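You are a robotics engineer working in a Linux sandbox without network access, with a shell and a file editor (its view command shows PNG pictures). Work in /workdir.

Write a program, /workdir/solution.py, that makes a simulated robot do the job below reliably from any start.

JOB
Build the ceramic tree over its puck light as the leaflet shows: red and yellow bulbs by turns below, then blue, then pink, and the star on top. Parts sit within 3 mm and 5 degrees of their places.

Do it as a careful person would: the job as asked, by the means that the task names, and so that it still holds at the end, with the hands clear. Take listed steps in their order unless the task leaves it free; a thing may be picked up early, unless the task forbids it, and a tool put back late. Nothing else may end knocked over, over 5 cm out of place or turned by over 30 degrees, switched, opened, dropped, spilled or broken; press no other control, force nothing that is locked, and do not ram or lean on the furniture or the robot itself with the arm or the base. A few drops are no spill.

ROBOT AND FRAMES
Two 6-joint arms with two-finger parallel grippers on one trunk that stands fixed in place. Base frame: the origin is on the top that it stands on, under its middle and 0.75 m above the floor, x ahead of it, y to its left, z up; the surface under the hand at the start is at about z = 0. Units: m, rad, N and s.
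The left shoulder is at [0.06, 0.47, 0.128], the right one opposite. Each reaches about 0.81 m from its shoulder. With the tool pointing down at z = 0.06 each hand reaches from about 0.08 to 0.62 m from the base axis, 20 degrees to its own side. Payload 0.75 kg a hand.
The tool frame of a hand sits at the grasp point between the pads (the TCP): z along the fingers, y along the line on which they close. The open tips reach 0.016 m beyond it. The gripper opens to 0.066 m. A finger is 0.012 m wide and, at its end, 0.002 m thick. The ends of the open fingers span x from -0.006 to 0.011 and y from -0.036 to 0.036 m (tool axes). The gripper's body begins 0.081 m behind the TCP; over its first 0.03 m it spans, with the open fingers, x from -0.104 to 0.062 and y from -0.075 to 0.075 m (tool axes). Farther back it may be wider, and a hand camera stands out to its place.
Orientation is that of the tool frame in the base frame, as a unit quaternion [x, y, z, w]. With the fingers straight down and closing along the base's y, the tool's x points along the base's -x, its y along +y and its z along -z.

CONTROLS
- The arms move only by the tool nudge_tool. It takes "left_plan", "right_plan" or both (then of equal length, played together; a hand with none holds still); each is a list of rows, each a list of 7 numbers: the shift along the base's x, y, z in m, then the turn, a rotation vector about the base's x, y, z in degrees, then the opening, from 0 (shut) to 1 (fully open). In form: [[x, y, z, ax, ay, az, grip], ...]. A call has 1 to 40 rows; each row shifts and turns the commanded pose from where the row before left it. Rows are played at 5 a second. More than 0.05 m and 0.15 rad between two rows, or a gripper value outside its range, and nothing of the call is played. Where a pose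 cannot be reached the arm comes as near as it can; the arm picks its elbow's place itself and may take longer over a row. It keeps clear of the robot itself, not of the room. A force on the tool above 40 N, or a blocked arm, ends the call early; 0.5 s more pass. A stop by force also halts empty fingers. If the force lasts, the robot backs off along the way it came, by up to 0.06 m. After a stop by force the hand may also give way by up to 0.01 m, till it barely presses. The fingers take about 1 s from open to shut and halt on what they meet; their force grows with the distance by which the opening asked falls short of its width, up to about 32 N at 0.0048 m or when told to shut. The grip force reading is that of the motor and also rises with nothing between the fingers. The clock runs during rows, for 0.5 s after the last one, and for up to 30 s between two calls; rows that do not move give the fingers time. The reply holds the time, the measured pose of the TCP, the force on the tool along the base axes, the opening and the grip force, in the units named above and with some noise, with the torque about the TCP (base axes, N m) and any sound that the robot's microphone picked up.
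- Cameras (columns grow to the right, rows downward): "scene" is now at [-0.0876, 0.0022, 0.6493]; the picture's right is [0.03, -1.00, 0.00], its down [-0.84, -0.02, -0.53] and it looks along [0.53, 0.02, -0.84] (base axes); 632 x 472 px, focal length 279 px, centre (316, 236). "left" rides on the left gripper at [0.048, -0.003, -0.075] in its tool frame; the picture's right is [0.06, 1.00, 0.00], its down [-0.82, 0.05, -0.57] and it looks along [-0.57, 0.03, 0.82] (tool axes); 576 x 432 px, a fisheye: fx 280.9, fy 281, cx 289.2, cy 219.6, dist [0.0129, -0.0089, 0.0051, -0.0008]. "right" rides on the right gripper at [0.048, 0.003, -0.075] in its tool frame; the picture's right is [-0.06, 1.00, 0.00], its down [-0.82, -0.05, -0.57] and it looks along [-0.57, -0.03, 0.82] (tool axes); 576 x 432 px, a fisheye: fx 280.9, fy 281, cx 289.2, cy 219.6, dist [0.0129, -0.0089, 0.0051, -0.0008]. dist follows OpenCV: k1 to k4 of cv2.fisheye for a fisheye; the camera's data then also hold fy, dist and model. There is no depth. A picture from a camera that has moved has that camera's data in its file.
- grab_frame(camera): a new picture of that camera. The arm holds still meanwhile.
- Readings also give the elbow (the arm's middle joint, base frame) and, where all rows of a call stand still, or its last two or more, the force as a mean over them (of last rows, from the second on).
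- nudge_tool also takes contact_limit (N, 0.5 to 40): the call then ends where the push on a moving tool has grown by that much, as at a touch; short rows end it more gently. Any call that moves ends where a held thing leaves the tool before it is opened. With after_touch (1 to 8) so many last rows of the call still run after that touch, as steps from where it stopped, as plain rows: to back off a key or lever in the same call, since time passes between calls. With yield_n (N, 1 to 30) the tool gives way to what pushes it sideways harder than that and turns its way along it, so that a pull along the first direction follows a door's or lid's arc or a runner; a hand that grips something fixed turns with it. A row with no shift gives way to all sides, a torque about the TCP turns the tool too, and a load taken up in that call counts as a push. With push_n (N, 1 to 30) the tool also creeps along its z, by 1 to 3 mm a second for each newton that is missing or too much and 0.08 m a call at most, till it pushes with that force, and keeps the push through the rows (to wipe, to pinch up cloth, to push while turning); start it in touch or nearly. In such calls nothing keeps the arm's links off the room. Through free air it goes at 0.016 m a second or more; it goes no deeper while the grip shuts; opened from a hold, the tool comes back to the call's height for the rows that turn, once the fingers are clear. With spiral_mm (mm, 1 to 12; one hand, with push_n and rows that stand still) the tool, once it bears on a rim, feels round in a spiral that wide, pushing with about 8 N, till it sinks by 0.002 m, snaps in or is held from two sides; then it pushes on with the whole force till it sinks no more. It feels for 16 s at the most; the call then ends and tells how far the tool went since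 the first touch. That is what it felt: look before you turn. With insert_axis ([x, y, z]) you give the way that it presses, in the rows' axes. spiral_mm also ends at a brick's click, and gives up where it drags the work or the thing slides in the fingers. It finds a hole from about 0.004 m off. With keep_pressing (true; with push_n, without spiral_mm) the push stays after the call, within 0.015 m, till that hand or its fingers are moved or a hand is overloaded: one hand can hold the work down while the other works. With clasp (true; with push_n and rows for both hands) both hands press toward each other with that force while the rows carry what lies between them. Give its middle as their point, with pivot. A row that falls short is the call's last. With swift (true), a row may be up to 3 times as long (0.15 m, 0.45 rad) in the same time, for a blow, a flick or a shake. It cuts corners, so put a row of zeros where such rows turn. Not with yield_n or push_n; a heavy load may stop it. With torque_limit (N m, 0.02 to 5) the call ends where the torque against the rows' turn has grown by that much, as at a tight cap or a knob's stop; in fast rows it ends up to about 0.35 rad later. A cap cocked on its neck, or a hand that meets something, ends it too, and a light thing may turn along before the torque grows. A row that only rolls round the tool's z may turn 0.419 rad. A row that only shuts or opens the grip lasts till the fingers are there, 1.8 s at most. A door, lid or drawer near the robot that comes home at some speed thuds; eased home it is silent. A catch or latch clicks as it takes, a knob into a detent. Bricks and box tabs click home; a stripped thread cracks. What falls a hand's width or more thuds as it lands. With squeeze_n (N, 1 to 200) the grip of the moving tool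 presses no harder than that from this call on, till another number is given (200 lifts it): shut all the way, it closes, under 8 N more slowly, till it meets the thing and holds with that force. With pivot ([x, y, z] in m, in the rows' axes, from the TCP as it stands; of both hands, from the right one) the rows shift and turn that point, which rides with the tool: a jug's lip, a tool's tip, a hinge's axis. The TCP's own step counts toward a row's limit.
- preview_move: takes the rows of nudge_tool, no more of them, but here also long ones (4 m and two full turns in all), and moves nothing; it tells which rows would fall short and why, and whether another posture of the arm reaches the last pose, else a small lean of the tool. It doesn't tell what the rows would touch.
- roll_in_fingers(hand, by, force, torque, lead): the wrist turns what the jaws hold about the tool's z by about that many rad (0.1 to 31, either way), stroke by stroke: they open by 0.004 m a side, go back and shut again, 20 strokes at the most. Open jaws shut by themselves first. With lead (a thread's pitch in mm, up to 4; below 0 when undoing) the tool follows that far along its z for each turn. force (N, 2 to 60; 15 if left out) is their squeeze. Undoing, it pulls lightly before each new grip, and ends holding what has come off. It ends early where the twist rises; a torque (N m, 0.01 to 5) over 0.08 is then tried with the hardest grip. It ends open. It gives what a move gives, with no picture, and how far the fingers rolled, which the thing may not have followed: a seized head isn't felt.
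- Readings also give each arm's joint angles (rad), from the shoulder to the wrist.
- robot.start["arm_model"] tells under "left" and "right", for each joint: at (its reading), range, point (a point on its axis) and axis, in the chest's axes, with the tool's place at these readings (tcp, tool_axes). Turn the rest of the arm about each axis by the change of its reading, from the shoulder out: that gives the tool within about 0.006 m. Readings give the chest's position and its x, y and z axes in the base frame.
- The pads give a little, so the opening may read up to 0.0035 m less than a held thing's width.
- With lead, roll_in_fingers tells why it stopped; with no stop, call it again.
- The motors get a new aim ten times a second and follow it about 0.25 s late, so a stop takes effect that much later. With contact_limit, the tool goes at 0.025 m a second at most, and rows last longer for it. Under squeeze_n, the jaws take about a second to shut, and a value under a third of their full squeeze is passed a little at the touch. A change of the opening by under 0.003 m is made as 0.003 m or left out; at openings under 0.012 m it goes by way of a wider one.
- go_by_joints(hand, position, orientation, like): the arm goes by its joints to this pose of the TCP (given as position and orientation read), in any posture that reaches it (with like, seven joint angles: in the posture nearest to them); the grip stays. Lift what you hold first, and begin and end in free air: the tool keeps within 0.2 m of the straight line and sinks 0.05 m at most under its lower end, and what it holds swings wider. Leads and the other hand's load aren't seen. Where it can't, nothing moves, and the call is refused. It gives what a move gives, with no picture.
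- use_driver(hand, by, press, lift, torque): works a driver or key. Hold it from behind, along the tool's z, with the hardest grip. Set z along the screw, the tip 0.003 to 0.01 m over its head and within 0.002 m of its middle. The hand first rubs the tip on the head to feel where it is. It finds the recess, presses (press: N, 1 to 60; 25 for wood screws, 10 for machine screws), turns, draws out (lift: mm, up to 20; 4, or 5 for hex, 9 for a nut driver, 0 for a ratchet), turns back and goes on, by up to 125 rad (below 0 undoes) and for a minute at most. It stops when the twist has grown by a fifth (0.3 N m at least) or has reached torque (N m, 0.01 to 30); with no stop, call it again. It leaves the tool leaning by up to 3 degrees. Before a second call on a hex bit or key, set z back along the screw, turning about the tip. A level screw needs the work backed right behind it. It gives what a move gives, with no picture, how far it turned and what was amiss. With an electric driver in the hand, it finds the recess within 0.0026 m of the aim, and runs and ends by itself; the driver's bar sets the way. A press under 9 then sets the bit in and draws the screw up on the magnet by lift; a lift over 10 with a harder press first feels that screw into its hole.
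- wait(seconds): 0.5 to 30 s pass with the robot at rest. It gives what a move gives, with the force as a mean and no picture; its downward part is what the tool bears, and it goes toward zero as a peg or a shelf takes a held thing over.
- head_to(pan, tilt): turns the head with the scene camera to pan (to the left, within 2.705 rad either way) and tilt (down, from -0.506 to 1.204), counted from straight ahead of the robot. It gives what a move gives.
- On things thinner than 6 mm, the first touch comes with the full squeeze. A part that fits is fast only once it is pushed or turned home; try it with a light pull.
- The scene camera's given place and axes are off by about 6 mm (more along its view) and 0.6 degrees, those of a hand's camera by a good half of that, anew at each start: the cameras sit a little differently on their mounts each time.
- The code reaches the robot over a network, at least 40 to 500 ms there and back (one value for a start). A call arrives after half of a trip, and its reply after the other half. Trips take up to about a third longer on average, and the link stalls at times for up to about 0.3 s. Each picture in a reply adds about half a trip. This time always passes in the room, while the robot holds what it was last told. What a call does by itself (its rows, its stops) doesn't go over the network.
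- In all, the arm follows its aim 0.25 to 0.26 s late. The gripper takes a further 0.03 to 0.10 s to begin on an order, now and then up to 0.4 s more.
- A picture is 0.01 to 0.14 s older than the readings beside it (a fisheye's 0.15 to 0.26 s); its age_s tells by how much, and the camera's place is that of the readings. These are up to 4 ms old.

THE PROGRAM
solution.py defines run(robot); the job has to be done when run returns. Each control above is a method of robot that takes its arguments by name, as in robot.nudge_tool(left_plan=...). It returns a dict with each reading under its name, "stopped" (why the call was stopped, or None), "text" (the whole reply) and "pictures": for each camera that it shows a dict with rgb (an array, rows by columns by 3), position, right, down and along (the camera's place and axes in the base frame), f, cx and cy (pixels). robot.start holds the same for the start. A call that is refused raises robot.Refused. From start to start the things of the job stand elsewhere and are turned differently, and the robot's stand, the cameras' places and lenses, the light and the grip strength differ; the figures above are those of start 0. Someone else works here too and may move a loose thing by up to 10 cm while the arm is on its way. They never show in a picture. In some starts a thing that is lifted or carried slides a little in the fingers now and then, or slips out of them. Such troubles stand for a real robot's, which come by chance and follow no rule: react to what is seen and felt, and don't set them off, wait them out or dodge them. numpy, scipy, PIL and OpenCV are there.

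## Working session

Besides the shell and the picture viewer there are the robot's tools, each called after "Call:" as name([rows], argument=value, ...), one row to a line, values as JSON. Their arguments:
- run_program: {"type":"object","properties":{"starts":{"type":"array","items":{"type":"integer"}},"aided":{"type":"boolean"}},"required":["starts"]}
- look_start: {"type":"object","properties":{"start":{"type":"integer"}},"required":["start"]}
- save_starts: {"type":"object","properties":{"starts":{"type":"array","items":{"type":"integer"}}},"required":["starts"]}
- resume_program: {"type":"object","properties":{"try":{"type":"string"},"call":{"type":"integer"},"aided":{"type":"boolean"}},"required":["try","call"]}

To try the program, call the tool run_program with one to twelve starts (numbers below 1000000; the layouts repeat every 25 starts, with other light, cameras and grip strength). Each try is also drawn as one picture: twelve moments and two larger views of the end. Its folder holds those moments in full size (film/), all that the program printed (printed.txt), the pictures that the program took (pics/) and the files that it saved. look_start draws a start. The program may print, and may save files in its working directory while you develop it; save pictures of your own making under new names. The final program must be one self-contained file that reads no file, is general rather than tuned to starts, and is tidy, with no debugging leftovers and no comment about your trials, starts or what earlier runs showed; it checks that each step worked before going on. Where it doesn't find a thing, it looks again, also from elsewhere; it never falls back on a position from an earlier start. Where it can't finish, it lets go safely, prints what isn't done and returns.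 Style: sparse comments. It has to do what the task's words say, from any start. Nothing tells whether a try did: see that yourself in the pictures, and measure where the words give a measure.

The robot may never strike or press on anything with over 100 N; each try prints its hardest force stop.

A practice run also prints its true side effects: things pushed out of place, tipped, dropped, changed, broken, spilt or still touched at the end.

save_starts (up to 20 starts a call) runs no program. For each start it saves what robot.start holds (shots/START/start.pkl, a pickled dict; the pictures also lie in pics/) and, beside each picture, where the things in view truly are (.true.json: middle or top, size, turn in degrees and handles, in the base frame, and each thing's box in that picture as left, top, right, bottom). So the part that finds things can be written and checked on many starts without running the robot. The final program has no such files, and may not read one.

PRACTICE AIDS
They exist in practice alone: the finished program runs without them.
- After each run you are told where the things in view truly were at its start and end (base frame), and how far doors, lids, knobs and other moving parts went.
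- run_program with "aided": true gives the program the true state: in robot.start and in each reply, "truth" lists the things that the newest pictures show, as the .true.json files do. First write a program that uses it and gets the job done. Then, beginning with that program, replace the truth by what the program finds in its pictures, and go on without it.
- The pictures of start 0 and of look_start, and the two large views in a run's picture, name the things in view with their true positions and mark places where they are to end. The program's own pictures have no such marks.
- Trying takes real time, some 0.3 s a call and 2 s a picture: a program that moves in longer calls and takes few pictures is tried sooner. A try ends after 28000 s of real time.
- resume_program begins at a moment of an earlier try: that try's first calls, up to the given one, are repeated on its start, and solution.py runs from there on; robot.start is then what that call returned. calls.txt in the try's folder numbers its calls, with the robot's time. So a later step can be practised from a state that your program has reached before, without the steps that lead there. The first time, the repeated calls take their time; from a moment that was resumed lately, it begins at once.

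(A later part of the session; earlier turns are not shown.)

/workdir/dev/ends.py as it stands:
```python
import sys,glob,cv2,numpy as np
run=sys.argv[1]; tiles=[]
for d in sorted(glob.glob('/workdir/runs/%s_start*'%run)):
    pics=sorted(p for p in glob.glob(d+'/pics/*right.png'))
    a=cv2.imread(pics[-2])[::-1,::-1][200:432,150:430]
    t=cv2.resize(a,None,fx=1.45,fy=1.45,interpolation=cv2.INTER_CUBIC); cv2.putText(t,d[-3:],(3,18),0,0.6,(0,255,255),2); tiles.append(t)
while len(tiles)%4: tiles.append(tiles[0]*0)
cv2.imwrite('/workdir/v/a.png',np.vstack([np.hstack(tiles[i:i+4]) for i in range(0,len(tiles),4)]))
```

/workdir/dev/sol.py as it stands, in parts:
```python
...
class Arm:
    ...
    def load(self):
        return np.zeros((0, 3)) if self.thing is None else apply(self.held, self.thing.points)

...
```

Call:
run_program(starts=[166,5003,5007,12021,12022,40019,40013,77009,77004,300023,300017,900014], aided=false)

```text
start 166: the program ran to its end; ended at 849 s after 566 calls; force stops 0; side effects: none; picture: runs/041_start166/film.png
truly, at the start (base frame, m): puck light middle [0.16, 0.02, 0.018], turned 83.0 degrees; large tree tier middle [0.229, 0.202, 0.038], turned 113.0 degrees; red peg bulb middle [0.223, -0.327, 0.026], turned -90.0 degrees; yellow peg bulb middle [0.264, -0.469, 0.019], turned 167.0 degrees; yellow peg bulb middle [0.307, -0.285, 0.026], turned -90.0 degrees; red peg bulb middle [0.265, -0.243, 0.026], turned -90.0 degrees; yellow peg bulb middle [0.459, -0.198, 0.019], turned -119.0 degrees; medium tree tier middle [0.44, 0.086, 0.034], turned -75.0 degrees; blue peg bulb middle [0.265, -0.327, 0.026], turned -90.0 degrees; blue peg bulb middle [0.307, -0.327, 0.026], turned -90.0 degrees; blue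 peg bulb middle [0.187, -0.144, 0.019], turned -133.0 degrees; blue peg bulb middle [0.157, -0.356, 0.019], turned -23.0 degrees; small tree tier middle [0.404, -0.29, 0.034], turned 105.0 degrees; pink peg bulb middle [0.307, -0.243, 0.026], turned -90.0 degrees; pink peg bulb middle [0.223, -0.285, 0.026], turned -90.0 degrees; pink peg bulb middle [0.265, -0.285, 0.026], turned -90.0 degrees
truly, at the end (base frame, m): large tree tier middle [0.31, -0.051, 0.074], turned 92.0 degrees; red peg bulb middle [0.389, -0.049, 0.059], turned -127.0 degrees; yellow peg bulb middle [0.351, -0.118, 0.059], turned -77.0 degrees; red peg bulb middle [0.272, -0.121, 0.059], turned -47.0 degrees; yellow peg bulb middle [0.231, -0.053, 0.059], turned -125.0 degrees; red peg bulb middle [0.269, 0.017, 0.059], turned 167.0 degrees; yellow peg bulb middle [0.348, 0.019, 0.059], turned -102.0 degrees; medium tree tier middle [0.315, -0.051, 0.126], turned -89.0 degrees; blue peg bulb middle [0.366, -0.05, 0.115], turned 79.0 degrees; blue peg bulb middle [0.327, -0.104, 0.115], turned -33.0 degrees; blue peg bulb middle [0.263, -0.019, 0.115], turned -34.0 degrees; blue peg bulb middle [0.326, 0.003, 0.115], turned 50.0 degrees; blue peg bulb middle [0.264, -0.085, 0.115], turned -39.0 degrees; small tree tier middle [0.306, -0.057, 0.174], turned 148.0 degrees; pink peg bulb middle [0.293, -0.019, 0.163], turned 177.0 degrees; pink peg bulb middle [0.29, -0.082, 0.163], turned -89.0 degrees
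The tree is built.

start 5003: the program ran to its end; ended at 1049 s after 626 calls; force stops 0; side effects: none; picture: runs/041_start5003/film.png
truly, at the start (base frame, m): puck light middle [0.099, -0.125, 0.018], turned -13.0 degrees; large tree tier middle [0.211, 0.165, 0.038], turned -90.0 degrees; red peg bulb middle [0.17, -0.324, 0.006], turned -82.0 degrees; yellow peg bulb middle [0.316, -0.443, 0.019], turned 88.0 degrees; red peg bulb middle [0.223, -0.149, 0.019], turned -161.0 degrees; red peg bulb middle [0.265, -0.243, 0.026], turned -90.0 degrees; yellow peg bulb middle [0.421, -0.05, 0.019], turned 180.0 degrees; medium tree tier middle [0.41, 0.152, 0.034], turned -130.0 degrees; blue peg bulb middle [0.129, -0.216, 0.019], turned 13.0 degrees; blue peg bulb middle [0.265, -0.327, 0.026], turned -90.0 degrees; blue peg bulb middle [0.439, -0.306, 0.019], turned 161.0 degrees; blue peg bulb middle [0.265, -0.201, 0.026], turned -90.0 degrees; blue peg bulb middle [0.142, -0.329, 0.019], turned 52.0 degrees; small tree tier middle [0.463, -0.141, 0.034], turned 72.0 degrees; pink peg bulb middle [0.374, -0.143, 0.019], turned 164.0 degrees; pink peg bulb middle [0.072, -0.201, 0.019], turned -54.0 degrees
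truly, at the end (base frame, m): large tree tier middle [0.311, -0.05, 0.074], turned -89.0 degrees; red peg bulb middle [0.273, -0.119, 0.059], turned 166.0 degrees; yellow peg bulb middle [0.232, -0.051, 0.059], turned 107.0 degrees; red peg bulb middle [0.391, -0.049, 0.059], turned 135.0 degrees; yellow peg bulb middle [0.352, -0.118, 0.059], turned 63.0 degrees; red peg bulb middle [0.271, 0.019, 0.059], turned -34.0 degrees; yellow peg bulb middle [0.35, 0.019, 0.059], turned 72.0 degrees; medium tree tier middle [0.313, -0.056, 0.126], turned -161.0 degrees; blue peg bulb middle [0.368, -0.049, 0.115], turned -59.0 degrees; blue peg bulb middle [0.265, -0.019, 0.115], turned -179.0 degrees; blue peg bulb middle [0.329, -0.104, 0.115], turned -110.0 degrees; blue peg bulb middle [0.328, 0.003, 0.115], turned -72.0 degrees; blue peg bulb middle [0.266, -0.085, 0.115], turned 19.0 degrees; small tree tier middle [0.308, -0.057, 0.174], turned 152.0 degrees; pink peg bulb middle [0.295, -0.083, 0.163], turned 109.0 degrees; pink peg bulb middle [0.292, -0.02, 0.163], turned 163.0 degrees
Trouble: the small tier has been moved.
Trouble: the large tier cannot be put in place as it is held.
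The tree is built.

start 5007: the program ran to its end; ended at 914 s after 632 calls; force stops 0; side effects: none; picture: runs/041_start5007/film.png
truly, at the start (base frame, m): puck light middle [0.164, -0.099, 0.018], turned 7.0 degrees; large tree tier middle [0.181, 0.17, 0.038], turned -125.0 degrees; red peg bulb middle [0.155, -0.317, 0.019], turned 174.0 degrees; yellow peg bulb middle [0.265, -0.369, 0.026], turned -90.0 degrees; red peg bulb middle [0.093, -0.097, 0.019], turned 142.0 degrees; yellow peg bulb middle [0.426, -0.272, 0.019], turned 77.0 degrees; red peg bulb middle [0.265, -0.243, 0.026], turned -90.0 degrees; yellow peg bulb middle [0.336, -0.175, 0.006], turned 89.0 degrees; medium tree tier middle [0.405, 0.202, 0.034], turned 74.0 degrees; blue peg bulb middle [0.139, -0.209, 0.019], turned -94.0 degrees; blue peg bulb middle [0.265, -0.327, 0.026], turned -90.0 degrees; blue peg bulb middle [0.419, -0.334, 0.019], turned 137.0 degrees; blue peg bulb middle [0.265, -0.201, 0.026], turned -90.0 degrees; blue peg bulb middle [0.123, -0.362, 0.006], turned -4.0 degrees; small tree tier middle [0.455, -0.075, 0.034], turned -78.0 degrees; pink peg bulb middle [0.307, -0.243, 0.026], turned -90.0 degrees
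truly, at the end (base frame, m): large tree tier middle [0.31, -0.049, 0.074], turned -149.0 degrees; red peg bulb middle [0.39, -0.048, 0.059], turned 121.0 degrees; yellow peg bulb middle [0.351, -0.118, 0.059], turned 38.0 degrees; red peg bulb middle [0.272, -0.119, 0.059], turned 106.0 degrees; yellow peg bulb middle [0.349, 0.02, 0.059], turned 98.0 degrees; red peg bulb middle [0.269, 0.019, 0.059], turned -15.0 degrees; yellow peg bulb middle [0.232, -0.051, 0.059], turned 111.0 degrees; medium tree tier middle [0.307, -0.046, 0.126], turned 53.0 degrees; blue peg bulb middle [0.367, -0.05, 0.115], turned -170.0 degrees; blue peg bulb middle [0.328, -0.103, 0.115], turned -35.0 degrees; blue peg bulb middle [0.265, -0.081, 0.115], turned 154.0 degrees; blue peg bulb middle [0.329, 0.004, 0.115], turned -75.0 degrees; blue peg bulb middle [0.266, -0.015, 0.115], turned -49.0 degrees; small tree tier middle [0.318, -0.049, 0.174], turned -90.0 degrees; pink peg bulb middle [0.347, -0.048, 0.163], turned 36.0 degrees; pink peg bulb middle [0.293, -0.08, 0.163], turned -144.0 degrees
The tree is built.

start 12021: the program ran to its end; ended at 927 s after 623 calls; force stops 0; side effects: none; picture: runs/041_start12021/film.png
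truly, at the start (base frame, m): puck light middle [0.124, -0.014, 0.018], turned 13.0 degrees; large tree tier middle [0.403, 0.295, 0.038], turned 163.0 degrees; red peg bulb middle [0.223, -0.327, 0.026], turned -90.0 degrees; yellow peg bulb middle [0.333, -0.419, 0.019], turned 46.0 degrees; red peg bulb middle [0.223, -0.201, 0.026], turned -90.0 degrees; yellow peg bulb middle [0.343, -0.281, 0.006], turned -89.0 degrees; red peg bulb middle [0.265, -0.243, 0.026], turned -90.0 degrees; yellow peg bulb middle [0.295, -0.15, 0.006], turned -179.0 degrees; medium tree tier middle [0.401, 0.103, 0.034], turned -88.0 degrees; blue peg bulb middle [0.103, -0.162, 0.019], turned 153.0 degrees; blue peg bulb middle [0.265, -0.327, 0.026], turned -90.0 degrees; blue peg bulb middle [0.394, -0.263, 0.019], turned 132.0 degrees; blue peg bulb middle [0.264, -0.148, 0.006], turned -178.0 degrees; blue peg bulb middle [0.101, -0.35, 0.019], turned -31.0 degrees; small tree tier middle [0.455, -0.149, 0.034], turned -109.0 degrees; pink peg bulb middle [0.361, -0.184, 0.019], turned -15.0 degrees
truly, at the end (base frame, m): large tree tier middle [0.311, -0.051, 0.074], turned 150.0 degrees; red peg bulb middle [0.272, -0.12, 0.059], turned -81.0 degrees; yellow peg bulb middle [0.35, 0.019, 0.059], turned 158.0 degrees; red peg bulb middle [0.39, -0.05, 0.059], turned -143.0 degrees; yellow peg bulb middle [0.231, -0.051, 0.059], turned -93.0 degrees; red peg bulb middle [0.27, 0.018, 0.059], turned 163.0 degrees; yellow peg bulb middle [0.351, -0.119, 0.059], turned -80.0 degrees; medium tree tier middle [0.316, -0.05, 0.126], turned -90.0 degrees; blue peg bulb middle [0.367, -0.049, 0.115], turned 80.0 degrees; blue peg bulb middle [0.329, -0.103, 0.115], turned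 -35.0 degrees; blue peg bulb middle [0.328, 0.004, 0.115], turned 170.0 degrees; blue peg bulb middle [0.265, -0.017, 0.115], turned 99.0 degrees; blue peg bulb middle [0.266, -0.083, 0.115], turned -67.0 degrees; small tree tier middle [0.307, -0.043, 0.174], turned 30.0 degrees; pink peg bulb middle [0.346, -0.049, 0.163], turned 109.0 degrees; pink peg bulb middle [0.292, -0.017, 0.163], turned -66.0 degrees
Trouble: the pink bulb is not where it was.
The tree is built.

start 12022: the program ran to its end; ended at 976 s after 621 calls; force stops 0; side effects: none; picture: runs/041_start12022/film.png
truly, at the start (base frame, m): puck light middle [0.169, 0.089, 0.018], turned 126.0 degrees; large tree tier middle [0.221, 0.244, 0.038], turned 79.0 degrees; red peg bulb middle [0.069, -0.276, 0.019], turned 5.0 degrees; yellow peg bulb middle [0.265, -0.369, 0.026], turned -90.0 degrees; red peg bulb middle [0.133, -0.065, 0.019], turned -10.0 degrees; yellow peg bulb middle [0.412, -0.179, 0.019], turned 50.0 degrees; red peg bulb middle [0.265, -0.243, 0.026], turned -90.0 degrees; yellow peg bulb middle [0.375, -0.145, 0.019], turned 4.0 degrees; medium tree tier middle [0.427, 0.142, 0.034], turned -84.0 degrees; blue peg bulb middle [0.105, -0.172, 0.019], turned -93.0 degrees; blue peg bulb middle [0.265, -0.327, 0.026], turned -90.0 degrees; blue peg bulb middle [0.442, -0.311, 0.019], turned 112.0 degrees; blue peg bulb middle [0.199, -0.064, 0.019], turned 149.0 degrees; blue peg bulb middle [0.112, -0.365, 0.019], turned -71.0 degrees; small tree tier middle [0.457, -0.064, 0.034], turned 162.0 degrees; pink peg bulb middle [0.36, -0.285, 0.019], turned 139.0 degrees
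truly, at the end (base frame, m): large tree tier middle [0.311, -0.051, 0.074], turned 90.0 degrees; red peg bulb middle [0.271, -0.12, 0.059], turned -28.0 degrees; yellow peg bulb middle [0.232, -0.051, 0.059], turned -90.0 degrees; red peg bulb middle [0.391, -0.052, 0.059], turned -104.0 degrees; yellow peg bulb middle [0.35, -0.12, 0.059], turned 122.0 degrees; red peg bulb middle [0.272, 0.018, 0.059], turned 165.0 degrees; yellow peg bulb middle [0.351, 0.018, 0.059], turned -50.0 degrees; medium tree tier middle [0.317, -0.052, 0.126], turned -91.0 degrees; blue peg bulb middle [0.266, -0.018, 0.115], turned 126.0 degrees; blue peg bulb middle [0.328, -0.105, 0.115], turned -33.0 degrees; blue peg bulb middle [0.266, -0.084, 0.115], turned 132.0 degrees; blue peg bulb middle [0.329, 0.002, 0.115], turned -174.0 degrees; blue peg bulb middle [0.368, -0.052, 0.115], turned -87.0 degrees; small tree tier middle [0.308, -0.058, 0.174], turned 149.0 degrees; pink peg bulb middle [0.295, -0.019, 0.163], turned 49.0 degrees; pink peg bulb middle [0.293, -0.082, 0.163], turned -91.0 degrees
The tree is built.

start 40019: the program ran to its end; ended at 797 s after 573 calls; force stops 0; side effects: none; picture: runs/041_start40019/film.png
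truly, at the start (base frame, m): puck light middle [0.112, 0.024, 0.018], turned -38.0 degrees; large tree tier middle [0.188, 0.279, 0.038], turned 87.0 degrees; red peg bulb middle [0.146, -0.307, 0.019], turned 27.0 degrees; yellow peg bulb middle [0.265, -0.369, 0.026], turned -90.0 degrees; red peg bulb middle [0.339, -0.145, 0.019], turned 16.0 degrees; yellow peg bulb middle [0.307, -0.285, 0.026], turned -90.0 degrees; red peg bulb middle [0.265, -0.243, 0.026], turned -90.0 degrees; yellow peg bulb middle [0.307, -0.201, 0.026], turned -90.0 degrees; medium tree tier middle [0.405, 0.141, 0.034], turned -121.0 degrees; blue peg bulb middle [0.168, -0.111, 0.019], turned 132.0 degrees; blue peg bulb middle [0.265, -0.327, 0.026], turned -90.0 degrees; blue peg bulb middle [0.364, -0.312, 0.019], turned 54.0 degrees; blue peg bulb middle [0.265, -0.201, 0.026], turned -90.0 degrees; blue peg bulb middle [0.142, -0.376, 0.019], turned -14.0 degrees; small tree tier middle [0.432, -0.191, 0.034], turned -118.0 degrees; pink peg bulb middle [0.348, -0.222, 0.019], turned -155.0 degrees
truly, at the end (base frame, m): large tree tier middle [0.31, -0.049, 0.074], turned 89.0 degrees; red peg bulb middle [0.27, -0.118, 0.059], turned 27.0 degrees; yellow peg bulb middle [0.231, -0.048, 0.059], turned -90.0 degrees; red peg bulb middle [0.39, -0.051, 0.059], turned -75.0 degrees; yellow peg bulb middle [0.349, -0.118, 0.059], turned -1.0 degrees; red peg bulb middle [0.271, 0.02, 0.059], turned 163.0 degrees; yellow peg bulb middle [0.351, 0.02, 0.059], turned -81.0 degrees; medium tree tier middle [0.313, -0.054, 0.126], turned -162.0 degrees; blue peg bulb middle [0.328, 0.004, 0.115], turned 132.0 degrees; blue peg bulb middle [0.265, -0.083, 0.115], turned -105.0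 degrees; blue peg bulb middle [0.265, -0.017, 0.115], turned -173.0 degrees; blue peg bulb middle [0.368, -0.049, 0.115], turned -128.0 degrees; blue peg bulb middle [0.329, -0.103, 0.115], turned -142.0 degrees; small tree tier middle [0.319, -0.05, 0.174], turned -90.0 degrees; pink peg bulb middle [0.349, -0.05, 0.163], turned 24.0 degrees; pink peg bulb middle [0.294, -0.081, 0.163], turned -90.0 degrees
The tree is built.

start 40013: the program ran to its end; ended at 1028 s after 558 calls; force stops 0; side effects: none; picture: runs/041_start40013/film.png
truly, at the start (base frame, m): puck light middle [0.208, -0.124, 0.018], turned 139.0 degrees; large tree tier middle [0.16, 0.166, 0.038], turned 165.0 degrees; red peg bulb middle [0.273, -0.327, 0.026], turned -90.0 degrees; yellow peg bulb middle [0.315, -0.369, 0.026], turned -90.0 degrees; red peg bulb middle [0.403, -0.156, 0.019], turned -93.0 degrees; yellow peg bulb middle [0.357, -0.285, 0.026], turned -90.0 degrees; red peg bulb middle [0.315, -0.243, 0.026], turned -90.0 degrees; yellow peg bulb middle [0.285, -0.157, 0.019], turned 118.0 degrees; medium tree tier middle [0.445, 0.098, 0.034], turned -99.0 degrees; blue peg bulb middle [0.138, -0.117, 0.019], turned -43.0 degrees; blue peg bulb middle [0.315, -0.327, 0.026], turned -90.0 degrees; blue peg bulb middle [0.475, -0.344, 0.019], turned -12.0 degrees; blue peg bulb middle [0.315, -0.201, 0.026], turned -90.0 degrees; blue peg bulb middle [0.22, -0.417, 0.019], turned 121.0 degrees; small tree tier middle [0.488, -0.143, 0.034], turned -75.0 degrees; pink peg bulb middle [0.426, -0.253, 0.006], turned 92.0 degrees
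truly, at the end (base frame, m): large tree tier middle [0.36, -0.05, 0.074], turned -152.0 degrees; red peg bulb middle [0.319, -0.117, 0.059], turned -75.0 degrees; yellow peg bulb middle [0.281, -0.048, 0.059], turned -91.0 degrees; red peg bulb middle [0.44, -0.052, 0.059], turned -166.0 degrees; yellow peg bulb middle [0.398, -0.12, 0.059], turned -4.0 degrees; red peg bulb middle [0.323, 0.02, 0.059], turned 162.0 degrees; yellow peg bulb middle [0.402, 0.018, 0.059], turned 99.0 degrees; medium tree tier middle [0.366, -0.049, 0.126], turned -91.0 degrees; blue peg bulb middle [0.418, -0.051, 0.115], turned -114.0 degrees; blue peg bulb middle [0.316, -0.015, 0.115], turned -179.0 degrees; blue peg bulb middle [0.377, -0.104, 0.115], turned 79.0 degrees; blue peg bulb middle [0.38, 0.004, 0.115], turned -72.0 degrees; blue peg bulb middle [0.314, -0.081, 0.115], turned 140.0 degrees; small tree tier middle [0.368, -0.048, 0.174], turned -91.0 degrees; pink peg bulb middle [0.342, -0.079, 0.163], turned 49.0 degrees; pink peg bulb middle [0.343, -0.016, 0.163], turned 89.0 degrees
Trouble: the small tier has been moved.
The tree is built.

start 77009: the program ran to its end; ended at 1179 s after 603 calls; force stops 0; side effects: none; picture: runs/041_start77009/film.png
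truly, at the start (base frame, m): puck light middle [0.186, -0.008, 0.018], turned 96.0 degrees; large tree tier middle [0.247, 0.252, 0.038], turned 82.0 degrees; red peg bulb middle [0.223, -0.327, 0.026], turned -90.0 degrees; yellow peg bulb middle [0.289, -0.438, 0.019], turned 73.0 degrees; red peg bulb middle [0.139, -0.134, 0.019], turned -75.0 degrees; yellow peg bulb middle [0.379, -0.211, 0.019], turned 136.0 degrees; red peg bulb middle [0.265, -0.243, 0.026], turned -90.0 degrees; yellow peg bulb middle [0.345, -0.165, 0.019], turned 24.0 degrees; medium tree tier middle [0.44, 0.086, 0.034], turned -75.0 degrees; blue peg bulb middle [0.223, -0.243, 0.026], turned -90.0 degrees; blue peg bulb middle [0.265, -0.327, 0.026], turned -90.0 degrees; blue peg bulb middle [0.394, -0.392, 0.019], turned 137.0 degrees; blue peg bulb middle [0.265, -0.201, 0.026], turned -90.0 degrees; blue peg bulb middle [0.12, -0.347, 0.006], turned 163.0 degrees; small tree tier middle [-0.003, -0.293, 0.034], turned 138.0 degrees; pink peg bulb middle [0.422, -0.237, 0.019], turned -54.0 degrees
truly, at the end (base frame, m): large tree tier middle [0.31, -0.05, 0.074], turned 90.0 degrees; red peg bulb middle [0.27, -0.119, 0.059], turned -75.0 degrees; yellow peg bulb middle [0.231, -0.05, 0.059], turned 73.0 degrees; red peg bulb middle [0.389, -0.049, 0.059], turned -144.0 degrees; yellow peg bulb middle [0.35, -0.118, 0.059], turned -130.0 degrees; red peg bulb middle [0.269, 0.019, 0.059], turned -15.0 degrees; yellow peg bulb middle [0.349, 0.019, 0.059], turned 25.0 degrees; medium tree tier middle [0.315, -0.049, 0.126], turned -89.0 degrees; blue peg bulb middle [0.366, -0.048, 0.115], turned 38.0 degrees; blue peg bulb middle [0.328, -0.102, 0.115], turned -35.0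 degrees; blue peg bulb middle [0.265, -0.082, 0.115], turned 156.0 degrees; blue peg bulb middle [0.326, 0.005, 0.115], turned -69.0 degrees; blue peg bulb middle [0.263, -0.016, 0.115], turned 69.0 degrees; small tree tier middle [0.306, -0.042, 0.174], turned 31.0 degrees; pink peg bulb middle [0.346, -0.047, 0.163], turned 90.0 degrees; pink peg bulb middle [0.292, -0.081, 0.163], turned -89.0 degrees
Trouble: the left arm was stopped: stopped in row 33 (left hand): the arm was blocked; the commanded pose is now the measured one.
Trouble: the puck light is not where it was.
The tree is built.

start 77004: the program ran to its end; ended at 1025 s after 639 calls; force stops 0; side effects: none; picture: runs/041_start77004/film.png
truly, at the start (base frame, m): puck light middle [0.084, -0.027, 0.018], turned 31.0 degrees; large tree tier middle [0.28, 0.343, 0.038], turned 113.0 degrees; red peg bulb middle [0.079, -0.262, 0.019], turned -88.0 degrees; yellow peg bulb middle [0.265, -0.369, 0.026], turned -90.0 degrees; red peg bulb middle [0.183, -0.077, 0.019], turned 153.0 degrees; yellow peg bulb middle [0.401, -0.284, 0.019], turned -124.0 degrees; red peg bulb middle [0.265, -0.243, 0.026], turned -90.0 degrees; yellow peg bulb middle [0.333, -0.141, 0.019], turned -59.0 degrees; medium tree tier middle [0.301, 0.132, 0.034], turned -64.0 degrees; blue peg bulb middle [0.079, -0.127, 0.019], turned 176.0 degrees; blue peg bulb middle [0.265, -0.327, 0.026], turned -90.0 degrees; blue peg bulb middle [0.47, -0.26, 0.019], turned 146.0 degrees; blue peg bulb middle [0.239, -0.163, 0.019], turned -106.0 degrees; blue peg bulb middle [0.17, -0.387, 0.006], turned -51.0 degrees; small tree tier middle [0.438, -0.11, 0.034], turned -77.0 degrees; pink peg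 bulb middle [0.307, -0.243, 0.026], turned -90.0 degrees
truly, at the end (base frame, m): large tree tier middle [0.311, -0.05, 0.074], turned 91.0 degrees; red peg bulb middle [0.271, -0.119, 0.059], turned -123.0 degrees; yellow peg bulb middle [0.351, -0.119, 0.059], turned 38.0 degrees; red peg bulb middle [0.39, -0.05, 0.059], turned 73.0 degrees; yellow peg bulb middle [0.35, 0.019, 0.059], turned -84.0 degrees; red peg bulb middle [0.27, 0.018, 0.059], turned 169.0 degrees; yellow peg bulb middle [0.231, -0.051, 0.059], turned -129.0 degrees; medium tree tier middle [0.316, -0.05, 0.126], turned -90.0 degrees; blue peg bulb middle [0.367, -0.051, 0.115], turned -107.0 degrees; blue peg bulb middle [0.265, -0.084, 0.115], turned -101.0 degrees; blue peg bulb middle [0.265, -0.017, 0.115], turned 95.0 degrees; blue peg bulb middle [0.329, 0.004, 0.115], turned -123.0 degrees; blue peg bulb middle [0.328, -0.104, 0.115], turned -39.0 degrees; small tree tier middle [0.318, -0.051, 0.174], turned -91.0 degrees; pink peg bulb middle [0.347, -0.052, 0.163], turned 41.0 degrees; pink peg bulb middle [0.291, -0.082, 0.163], turned -87.0 degrees
Trouble: the right arm was stopped: stopped in row 5 (right hand): the held thing left the tool; the commanded pose is now the measured one.
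The tree is built.

start 300023: the program ran to its end; ended at 1121 s after 790 calls; force stops 0; side effects: none; picture: runs/041_start300023/film.png
truly, at the start (base frame, m): puck light middle [0.115, 0.077, 0.018], turned 46.0 degrees; large tree tier middle [0.315, 0.297, 0.038], turned -3.0 degrees; red peg bulb middle [0.173, -0.288, 0.019], turned -2.0 degrees; yellow peg bulb middle [0.265, -0.369, 0.026], turned -90.0 degrees; red peg bulb middle [0.213, -0.067, 0.019], turned 113.0 degrees; yellow peg bulb middle [0.353, -0.252, 0.006], turned 88.0 degrees; red peg bulb middle [0.265, -0.243, 0.026], turned -90.0 degrees; yellow peg bulb middle [0.376, -0.255, 0.019], turned -140.0 degrees; medium tree tier middle [0.425, 0.11, 0.034], turned -73.0 degrees; blue peg bulb middle [0.223, -0.243, 0.026], turned -90.0 degrees; blue peg bulb middle [0.265, -0.327, 0.026], turned -90.0 degrees; blue peg bulb middle [0.374, -0.307, 0.019], turned -166.0 degrees; blue peg bulb middle [0.265, -0.201, 0.026], turned -90.0 degrees; blue peg bulb middle [0.2, -0.422, 0.006], turned 4.0 degrees; small tree tier middle [0.448, -0.171, 0.034], turned 110.0 degrees; pink peg bulb middle [0.307, -0.243, 0.026], turned -90.0 degrees
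truly, at the end (base frame, m): large tree tier middle [0.31, -0.049, 0.074], turned -30.0 degrees; red peg bulb middle [0.27, -0.119, 0.059], turned -2.0 degrees; yellow peg bulb middle [0.231, -0.049, 0.059], turned -106.0 degrees; red peg bulb middle [0.389, -0.05, 0.059], turned 74.0 degrees; yellow peg bulb middle [0.35, -0.118, 0.059], turned -136.0 degrees; red peg bulb middle [0.27, 0.019, 0.059], turned 163.0 degrees; yellow peg bulb middle [0.35, 0.019, 0.059], turned -109.0 degrees; medium tree tier middle [0.314, -0.05, 0.126], turned -90.0 degrees; blue peg bulb middle [0.365, -0.05, 0.115], turned -142.0 degrees; blue peg bulb middle [0.263, -0.083, 0.115], turned -106.0 degrees; blue peg bulb middle [0.326, -0.104, 0.115], turned -93.0 degrees; blue peg bulb middle [0.327, 0.004, 0.115], turned -70.0 degrees; blue peg bulb middle [0.264, -0.016, 0.115], turned 69.0 degrees; small tree tier middle [0.304, -0.056, 0.174], turned 148.0 degrees; pink peg bulb middle [0.345, -0.051, 0.163], turned 53.0 degrees; pink peg bulb middle [0.288, -0.08, 0.163], turned -91.0 degrees
Trouble: the puck light is not where it was.
The tree is built.

start 300017: the program ran to its end; ended at 791 s after 528 calls; force stops 0; side effects: none; picture: runs/041_start300017/film.png
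truly, at the start (base frame, m): puck light middle [0.193, -0.054, 0.018], turned 115.0 degrees; large tree tier middle [0.383, 0.203, 0.038], turned -101.0 degrees; red peg bulb middle [0.192, -0.261, 0.019], turned 150.0 degrees; yellow peg bulb middle [0.315, -0.369, 0.026], turned -90.0 degrees; red peg bulb middle [0.217, -0.316, 0.019], turned 25.0 degrees; yellow peg bulb middle [0.357, -0.285, 0.026], turned -90.0 degrees; red peg bulb middle [0.315, -0.243, 0.026], turned -90.0 degrees; yellow peg bulb middle [0.357, -0.201, 0.026], turned -90.0 degrees; medium tree tier middle [0.477, -0.26, 0.034], turned -178.0 degrees; blue peg bulb middle [0.273, -0.243, 0.026], turned -90.0 degrees; blue peg bulb middle [0.315, -0.327, 0.026], turned -90.0 degrees; blue peg bulb middle [0.357, -0.327, 0.026], turned -90.0 degrees; blue peg bulb middle [0.449, -0.139, 0.019], turned 55.0 degrees; blue peg bulb middle [0.15, -0.35, 0.019], turned -120.0 degrees; small tree tier middle [0.466, -0.494, 0.034], turned 176.0 degrees; pink peg bulb middle [0.357, -0.243, 0.026], turned -90.0 degrees
truly, at the end (base frame, m): puck light middle [0.36, -0.05, 0.054], turned 97.0 degrees; large tree tier middle [0.36, -0.051, 0.074], turned -151.0 degrees; red peg bulb middle [0.322, 0.019, 0.059], turned 46.0 degrees; yellow peg bulb middle [0.281, -0.05, 0.059], turned -91.0 degrees; red peg bulb middle [0.32, -0.119, 0.059], turned 40.0 degrees; yellow peg bulb middle [0.399, -0.12, 0.059], turned 18.0 degrees; red peg bulb middle [0.439, -0.052, 0.059], turned -90.0 degrees; medium tree tier middle [0.363, -0.056, 0.126], turned -162.0 degrees; blue peg bulb middle [0.418, -0.051, 0.115], turned -128.0 degrees; blue peg bulb middle [0.378, -0.104, 0.115], turned 17.0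 degrees; blue peg bulb middle [0.316, -0.017, 0.115], turned 145.0 degrees; blue peg bulb middle [0.379, 0.003, 0.115], turned 33.0 degrees; blue peg bulb middle [0.315, -0.083, 0.115], turned -135.0 degrees; small tree tier middle [0.367, -0.051, 0.174], turned -89.0 degrees; pink peg bulb middle [0.397, -0.05, 0.163], turned -69.0 degrees; pink peg bulb middle [0.342, -0.083, 0.163], turned -71.0 degrees
The tree is built.

start 900014: the program ran to its end; ended at 1024 s after 658 calls; force stops 0; side effects: none; picture: runs/041_start900014/film.png
truly, at the start (base frame, m): puck light middle [0.126, 0.015, 0.018], turned 157.0 degrees; large tree tier middle [0.235, 0.26, 0.038], turned 103.0 degrees; red peg bulb middle [0.14, -0.296, 0.019], turned -3.0 degrees; yellow peg bulb middle [0.313, -0.447, 0.019], turned -68.0 degrees; red peg bulb middle [0.222, -0.14, 0.019], turned -157.0 degrees; yellow peg bulb middle [0.312, -0.298, 0.026], turned -90.0 degrees; red peg bulb middle [0.27, -0.256, 0.026], turned -90.0 degrees; yellow peg bulb middle [0.351, -0.209, 0.006], turned -103.0 degrees; medium tree tier middle [0.44, 0.086, 0.034], turned -75.0 degrees; blue peg bulb middle [0.137, -0.257, 0.019], turned -41.0 degrees; blue peg bulb middle [0.271, -0.34, 0.026], turned -90.0 degrees; blue peg bulb middle [0.313, -0.34, 0.026], turned -90.0 degrees; blue peg bulb middle [0.27, -0.214, 0.026], turned -90.0 degrees; blue peg bulb middle [0.186, -0.4, 0.019], turned -115.0 degrees; small tree tier middle [0.44, -0.204, 0.034], turned -75.0 degrees; pink peg bulb middle [0.351, -0.158, 0.019], turned -137.0 degrees
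truly, at the end (base frame, m): large tree tier middle [0.311, -0.051, 0.074], turned 93.0 degrees; red peg bulb middle [0.275, -0.121, 0.059], turned -18.0 degrees; yellow peg bulb middle [0.232, -0.055, 0.059], turned -70.0 degrees; red peg bulb middle [0.39, -0.046, 0.059], turned -30.0 degrees; yellow peg bulb middle [0.347, 0.02, 0.059], turned -32.0 degrees; red peg bulb middle [0.267, 0.016, 0.059], turned 164.0 degrees; yellow peg bulb middle [0.354, -0.117, 0.059], turned 120.0 degrees; medium tree tier middle [0.316, -0.05, 0.126], turned -86.0 degrees; blue peg bulb middle [0.367, -0.046, 0.115], turned -108.0 degrees; blue peg bulb middle [0.332, -0.102, 0.115], turned -33.0 degrees; blue peg bulb middle [0.263, -0.021, 0.115], turned 146.0 degrees; blue peg bulb middle [0.324, 0.004, 0.115], turned -67.0 degrees; blue peg bulb middle [0.268, -0.087, 0.115], turned -112.0 degrees; small tree tier middle [0.318, -0.05, 0.174], turned -88.0 degrees; pink peg bulb middle [0.346, -0.049, 0.163], turned 135.0 degrees; pink peg bulb middle [0.293, -0.082, 0.163], turned -87.0 degrees
Trouble: the puck light was not caught.
Trouble: the left arm was stopped: stopped in row 6 (left hand): the held thing left the tool; the commanded pose is now the measured one.
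The tree is built.
```

```bash
cd /workdir; python3 dev/ends.py 041; cp v/a.png v/ends041.png; head -90 runs/041_start77009/calls.txt | awk '{printf "%s:%s:%s(%.1f) ", $1,$2,substr($4,1,4),$2-t; t=$2}'; echo; python3 - <<'EOF'
import json,glob
import numpy as np
for d in ('041_start77009',):
    for p in sorted(glob.glob('/workdir/runs/%s/pics/*.json'%d))[:45]:
        j=json.load(open(p)); 
        e=np.array(j['position']);a=np.array(j['along'])
        print(p.split('/')[-1], np.round(e*1000), np.round(a,2))
EOF
```

```text
1:7.9:nudg(7.9) 2:15.3:nudg(7.4) 3:17.4:nudg(2.1) 4:17.8:grab(0.4) 5:22.0:nudg(4.2) 6:22.5:grab(0.5) 7:26.4:nudg(3.9) 8:26.9:grab(0.5) 9:32.6:nudg(5.7) 10:33.1:grab(0.5) 11:33.8:prev(0.7) 12:34.4:prev(0.6) 13:34.8:prev(0.4) 14:38.5:nudg(3.7) 15:38.9:grab(0.4) 16:39.6:prev(0.7) 17:40.2:prev(0.6) 18:44.0:nudg(3.8) 19:45.5:wait(1.5) 20:45.9:grab(0.4) 21:49.4:nudg(3.5) 22:49.8:grab(0.4) 23:50.6:prev(0.8) 24:56.0:nudg(5.4) 25:56.5:prev(0.5) 26:57.0:prev(0.5) 27:57.5:prev(0.5) 28:63.3:nudg(5.8) 29:63.7:grab(0.4) 30:64.5:prev(0.8) 31:65.0:prev(0.5) 32:65.4:prev(0.4) 33:68.8:nudg(3.4) 34:69.3:grab(0.5) 35:70.0:prev(0.7) 36:70.5:prev(0.5) 37:71.0:prev(0.5) 38:76.5:nudg(5.5) 39:76.9:grab(0.4) 40:77.6:prev(0.7) 41:78.0:prev(0.4) 42:78.5:prev(0.5) 43:80.8:nudg(2.3) 44:81.2:grab(0.4) 45:82.1:prev(0.9) 46:82.6:prev(0.5) 47:86.8:nudg(4.2) 48:87.3:grab(0.5) 49:90.8:nudg(3.5) 50:91.2:grab(0.4) 51:95.1:nudg(3.9) 52:95.5:grab(0.4) 53:99.4:nudg(3.9) 54:99.9:grab(0.5) 55:105.8:nudg(5.9) 56:106.3:grab(0.5) 57:111.0:nudg(4.7) 58:111.5:grab(0.5) 59:114.4:nudg(2.9) 60:114.8:grab(0.4) 61:117.3:nudg(2.5) 62:117.7:grab(0.4) 63:118.5:prev(0.8) 64:119.0:prev(0.5) 65:119.4:prev(0.4) 66:122.4:nudg(3.0) 67:122.8:grab(0.4) 68:123.8:prev(1.0) 69:124.2:prev(0.4) 70:127.0:nudg(2.8)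 71:127.4:grab(0.4) 72:130.1:nudg(2.7) 73:130.6:grab(0.5) 74:132.8:nudg(2.2) 75:133.2:grab(0.4) 76:136.5:nudg(3.3) 77:137.0:grab(0.5) 78:139.8:nudg(2.8) 79:140.2:grab(0.4) 80:144.0:nudg(3.8) 81:144.5:grab(0.5) 82:145.2:prev(0.7) 83:145.7:prev(0.5) 84:146.2:prev(0.5) 85:151.5:nudg(5.3) 86:152.1:grab(0.6) 87:152.9:prev(0.8) 88:157.7:nudg(4.8) 89:158.2:grab(0.5) 90:163.0:nudg(4.8) 
000_left.json [242. -10. 293.] [ 0.57  0.05 -0.82]
000_right.json [ 295. -373.  323.] [ 0.57 -0.04 -0.82]
000_scene.json [-90.  -8. 647.] [ 0.51 -0.06 -0.86]
006_scene.json [-90.  -8. 647.] [ 0.51 -0.06 -0.86]
008_left.json [219. 276. 246.] [ 0.39 -0.42 -0.82]
011_left.json [186. 226. 234.] [ 0.63  0.32 -0.71]
014_left.json [282. 320. 233.] [-0.33 -0.64 -0.7 ]
020_left.json [158. 356. 199.] [ 0.62 -0.65 -0.44]
026_left.json [278.   8. 192.] [ 0.3  -0.62 -0.72]
029_left.json [233. -42. 172.] [ 0.81 -0.01 -0.59]
038_right.json [   9. -319.  221.] [-0.15  0.55 -0.82]
044_right.json [  67. -295.  208.] [-0.71  0.08 -0.7 ]
050_right.json [ -53. -329.  209.] [ 0.57  0.42 -0.71]
055_right.json [ -84. -378.  176.] [ 0.62  0.65 -0.43]
060_right.json [286. -98. 190.] [ 0.4   0.59 -0.7 ]
063_right.json [ 349. -126.  174.] [-0.38  0.73 -0.57]
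066_right.json [ 228. -306.  215.] [ 0.44  0.39 -0.81]
068_right.json [ 270. -358.  212.] [-0.23  0.54 -0.81]
071_right.json [ 228. -226.  212.] [ 0.48 -0.31 -0.82]
073_right.json [ 350. -231.  181.] [ 0.47  0.35 -0.81]
076_right.json [ 367. -403.  178.] [ 0.57  0.1  -0.81]
078_right.json [ 254. -446.  180.] [ 0.59  0.05 -0.81]
084_right.json [ 102. -377.  166.] [ 0.28  0.51 -0.82]
089_right.json [ 126. -170.  180.] [ 0.15  0.56 -0.81]
091_right.json [171. -40. 180.] [ 0.17  0.56 -0.81]
094_right.json [170. -49. 145.] [ 0.2   0.54 -0.81]
096_right.json [289. -81. 187.] [ 0.32  0.49 -0.81]
098_right.json [176. -40. 176.] [ 0.17  0.56 -0.81]
101_right.json [213. -32. 175.] [-0.46  0.36 -0.81]
107_right.json [119. -10. 166.] [ 0.71  0.03 -0.71]
110_scene.json [-90.  -8. 647.] [ 0.51 -0.06 -0.86]
112_left.json [209.  91. 177.] [ 0.21 -0.51 -0.84]
116_right.json [198.   8. 151.] [ 0.2   0.55 -0.81]
117_scene.json [-90.  -8. 647.] [ 0.51 -0.06 -0.86]
126_right.json [279. -88. 186.] [ 0.36  0.46 -0.81]
133_right.json [282. -85. 177.] [ 0.36  0.46 -0.81]
137_left.json [228. 282. 237.] [ 0.37 -0.4  -0.83]
139_left.json [228. 312. 176.] [ 0.26 -0.64 -0.72]
140_scene.json [-90.  -8. 647.] [ 0.51 -0.06 -0.86]
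147_left.json [227. 309. 176.] [ 0.26 -0.64 -0.72]
151_left.json [283.   5. 204.] [ 0.35 -0.58 -0.74]
163_left.json [284.   8. 217.] [ 0.36 -0.6  -0.72]
166_right.json [ 271. -110.  265.] [ 0.39  0.6  -0.7 ]
169_right.json [ 354. -106.  261.] [-0.43  0.57 -0.7 ]
171_right.json [241. -35. 260.] [ 0.69 -0.15 -0.71]
```

View /workdir/runs/041_start77009/film.png

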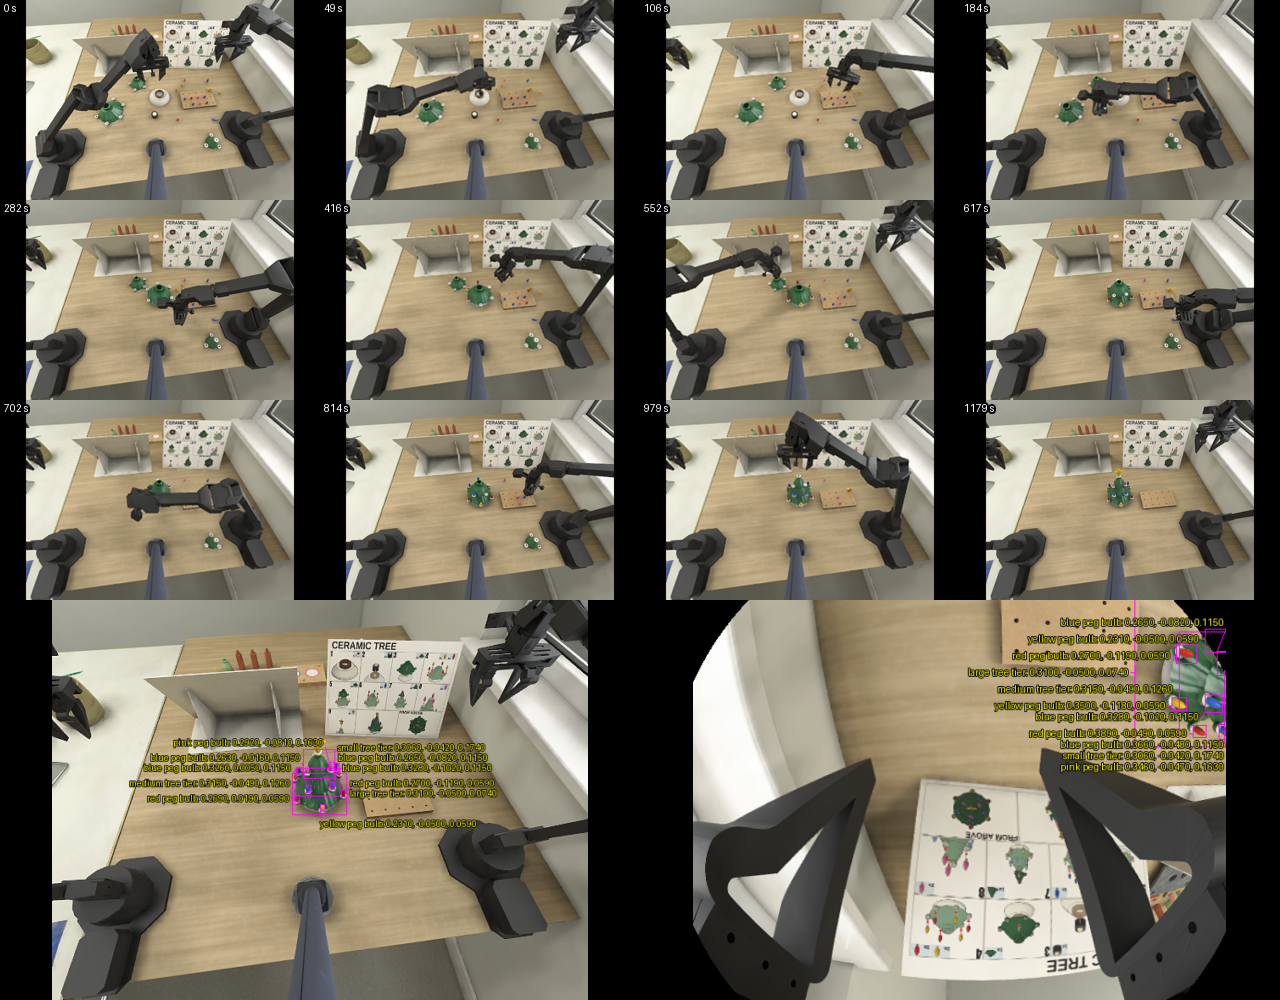

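View /workdir/v/ends041.png

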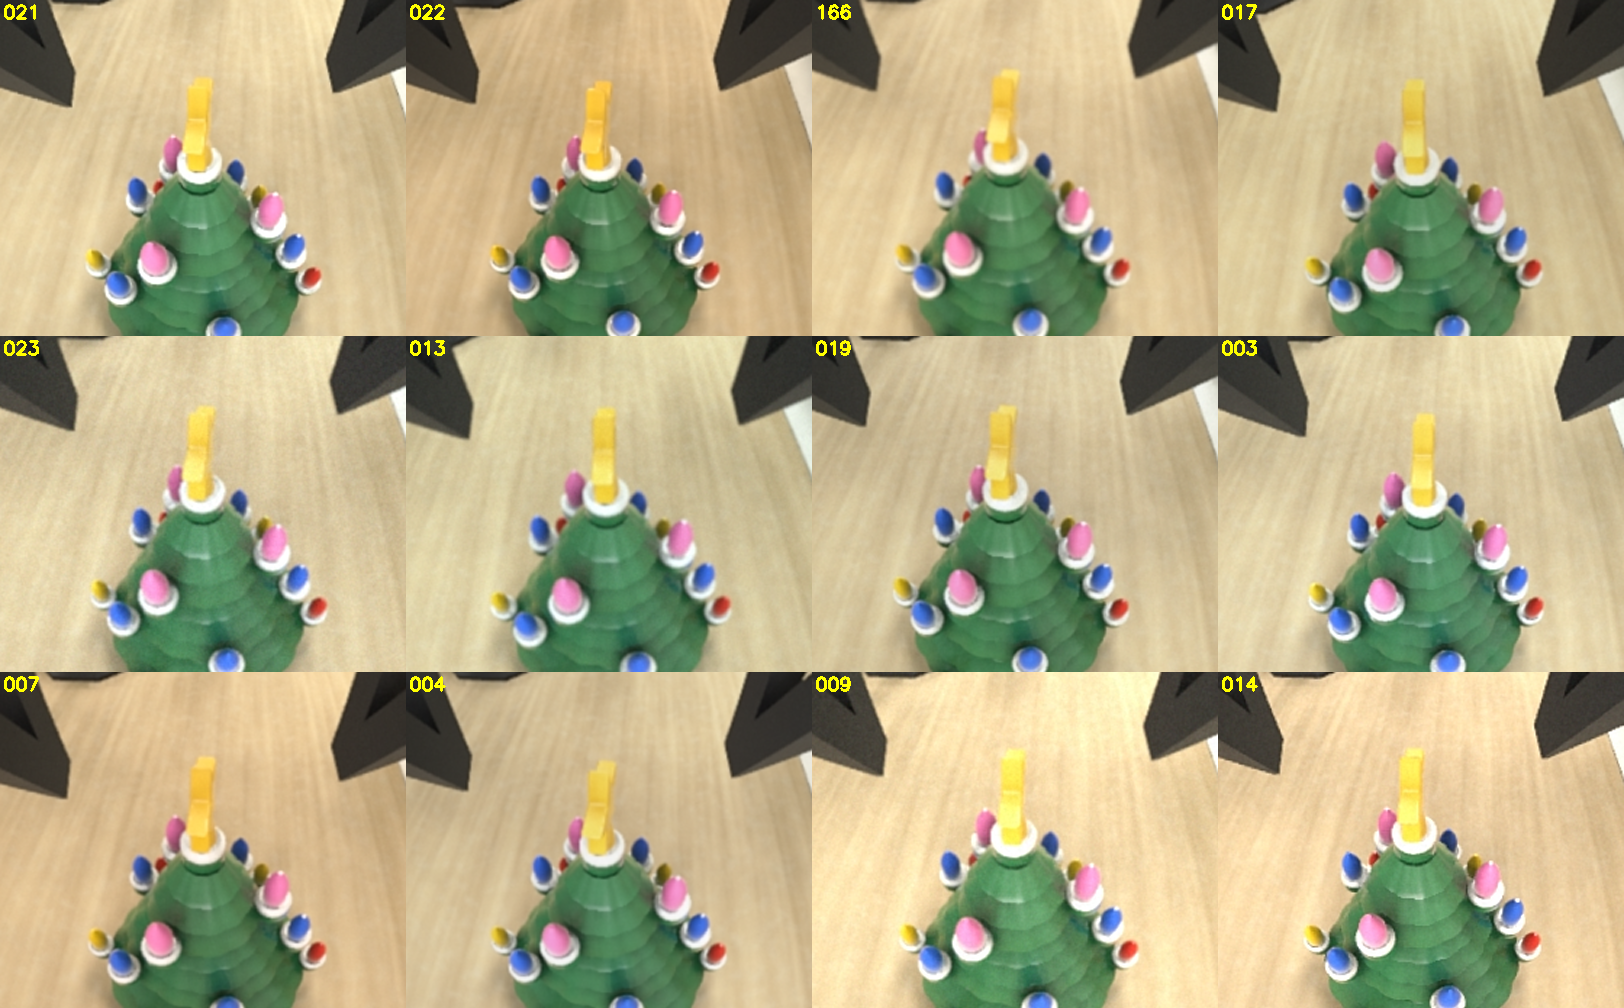

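Call:
save_starts(starts=[77009])

```text
shots/77009: start.pkl, pics/000_scene.true.json, pics/000_right.true.json, pics/000_left.true.json
```

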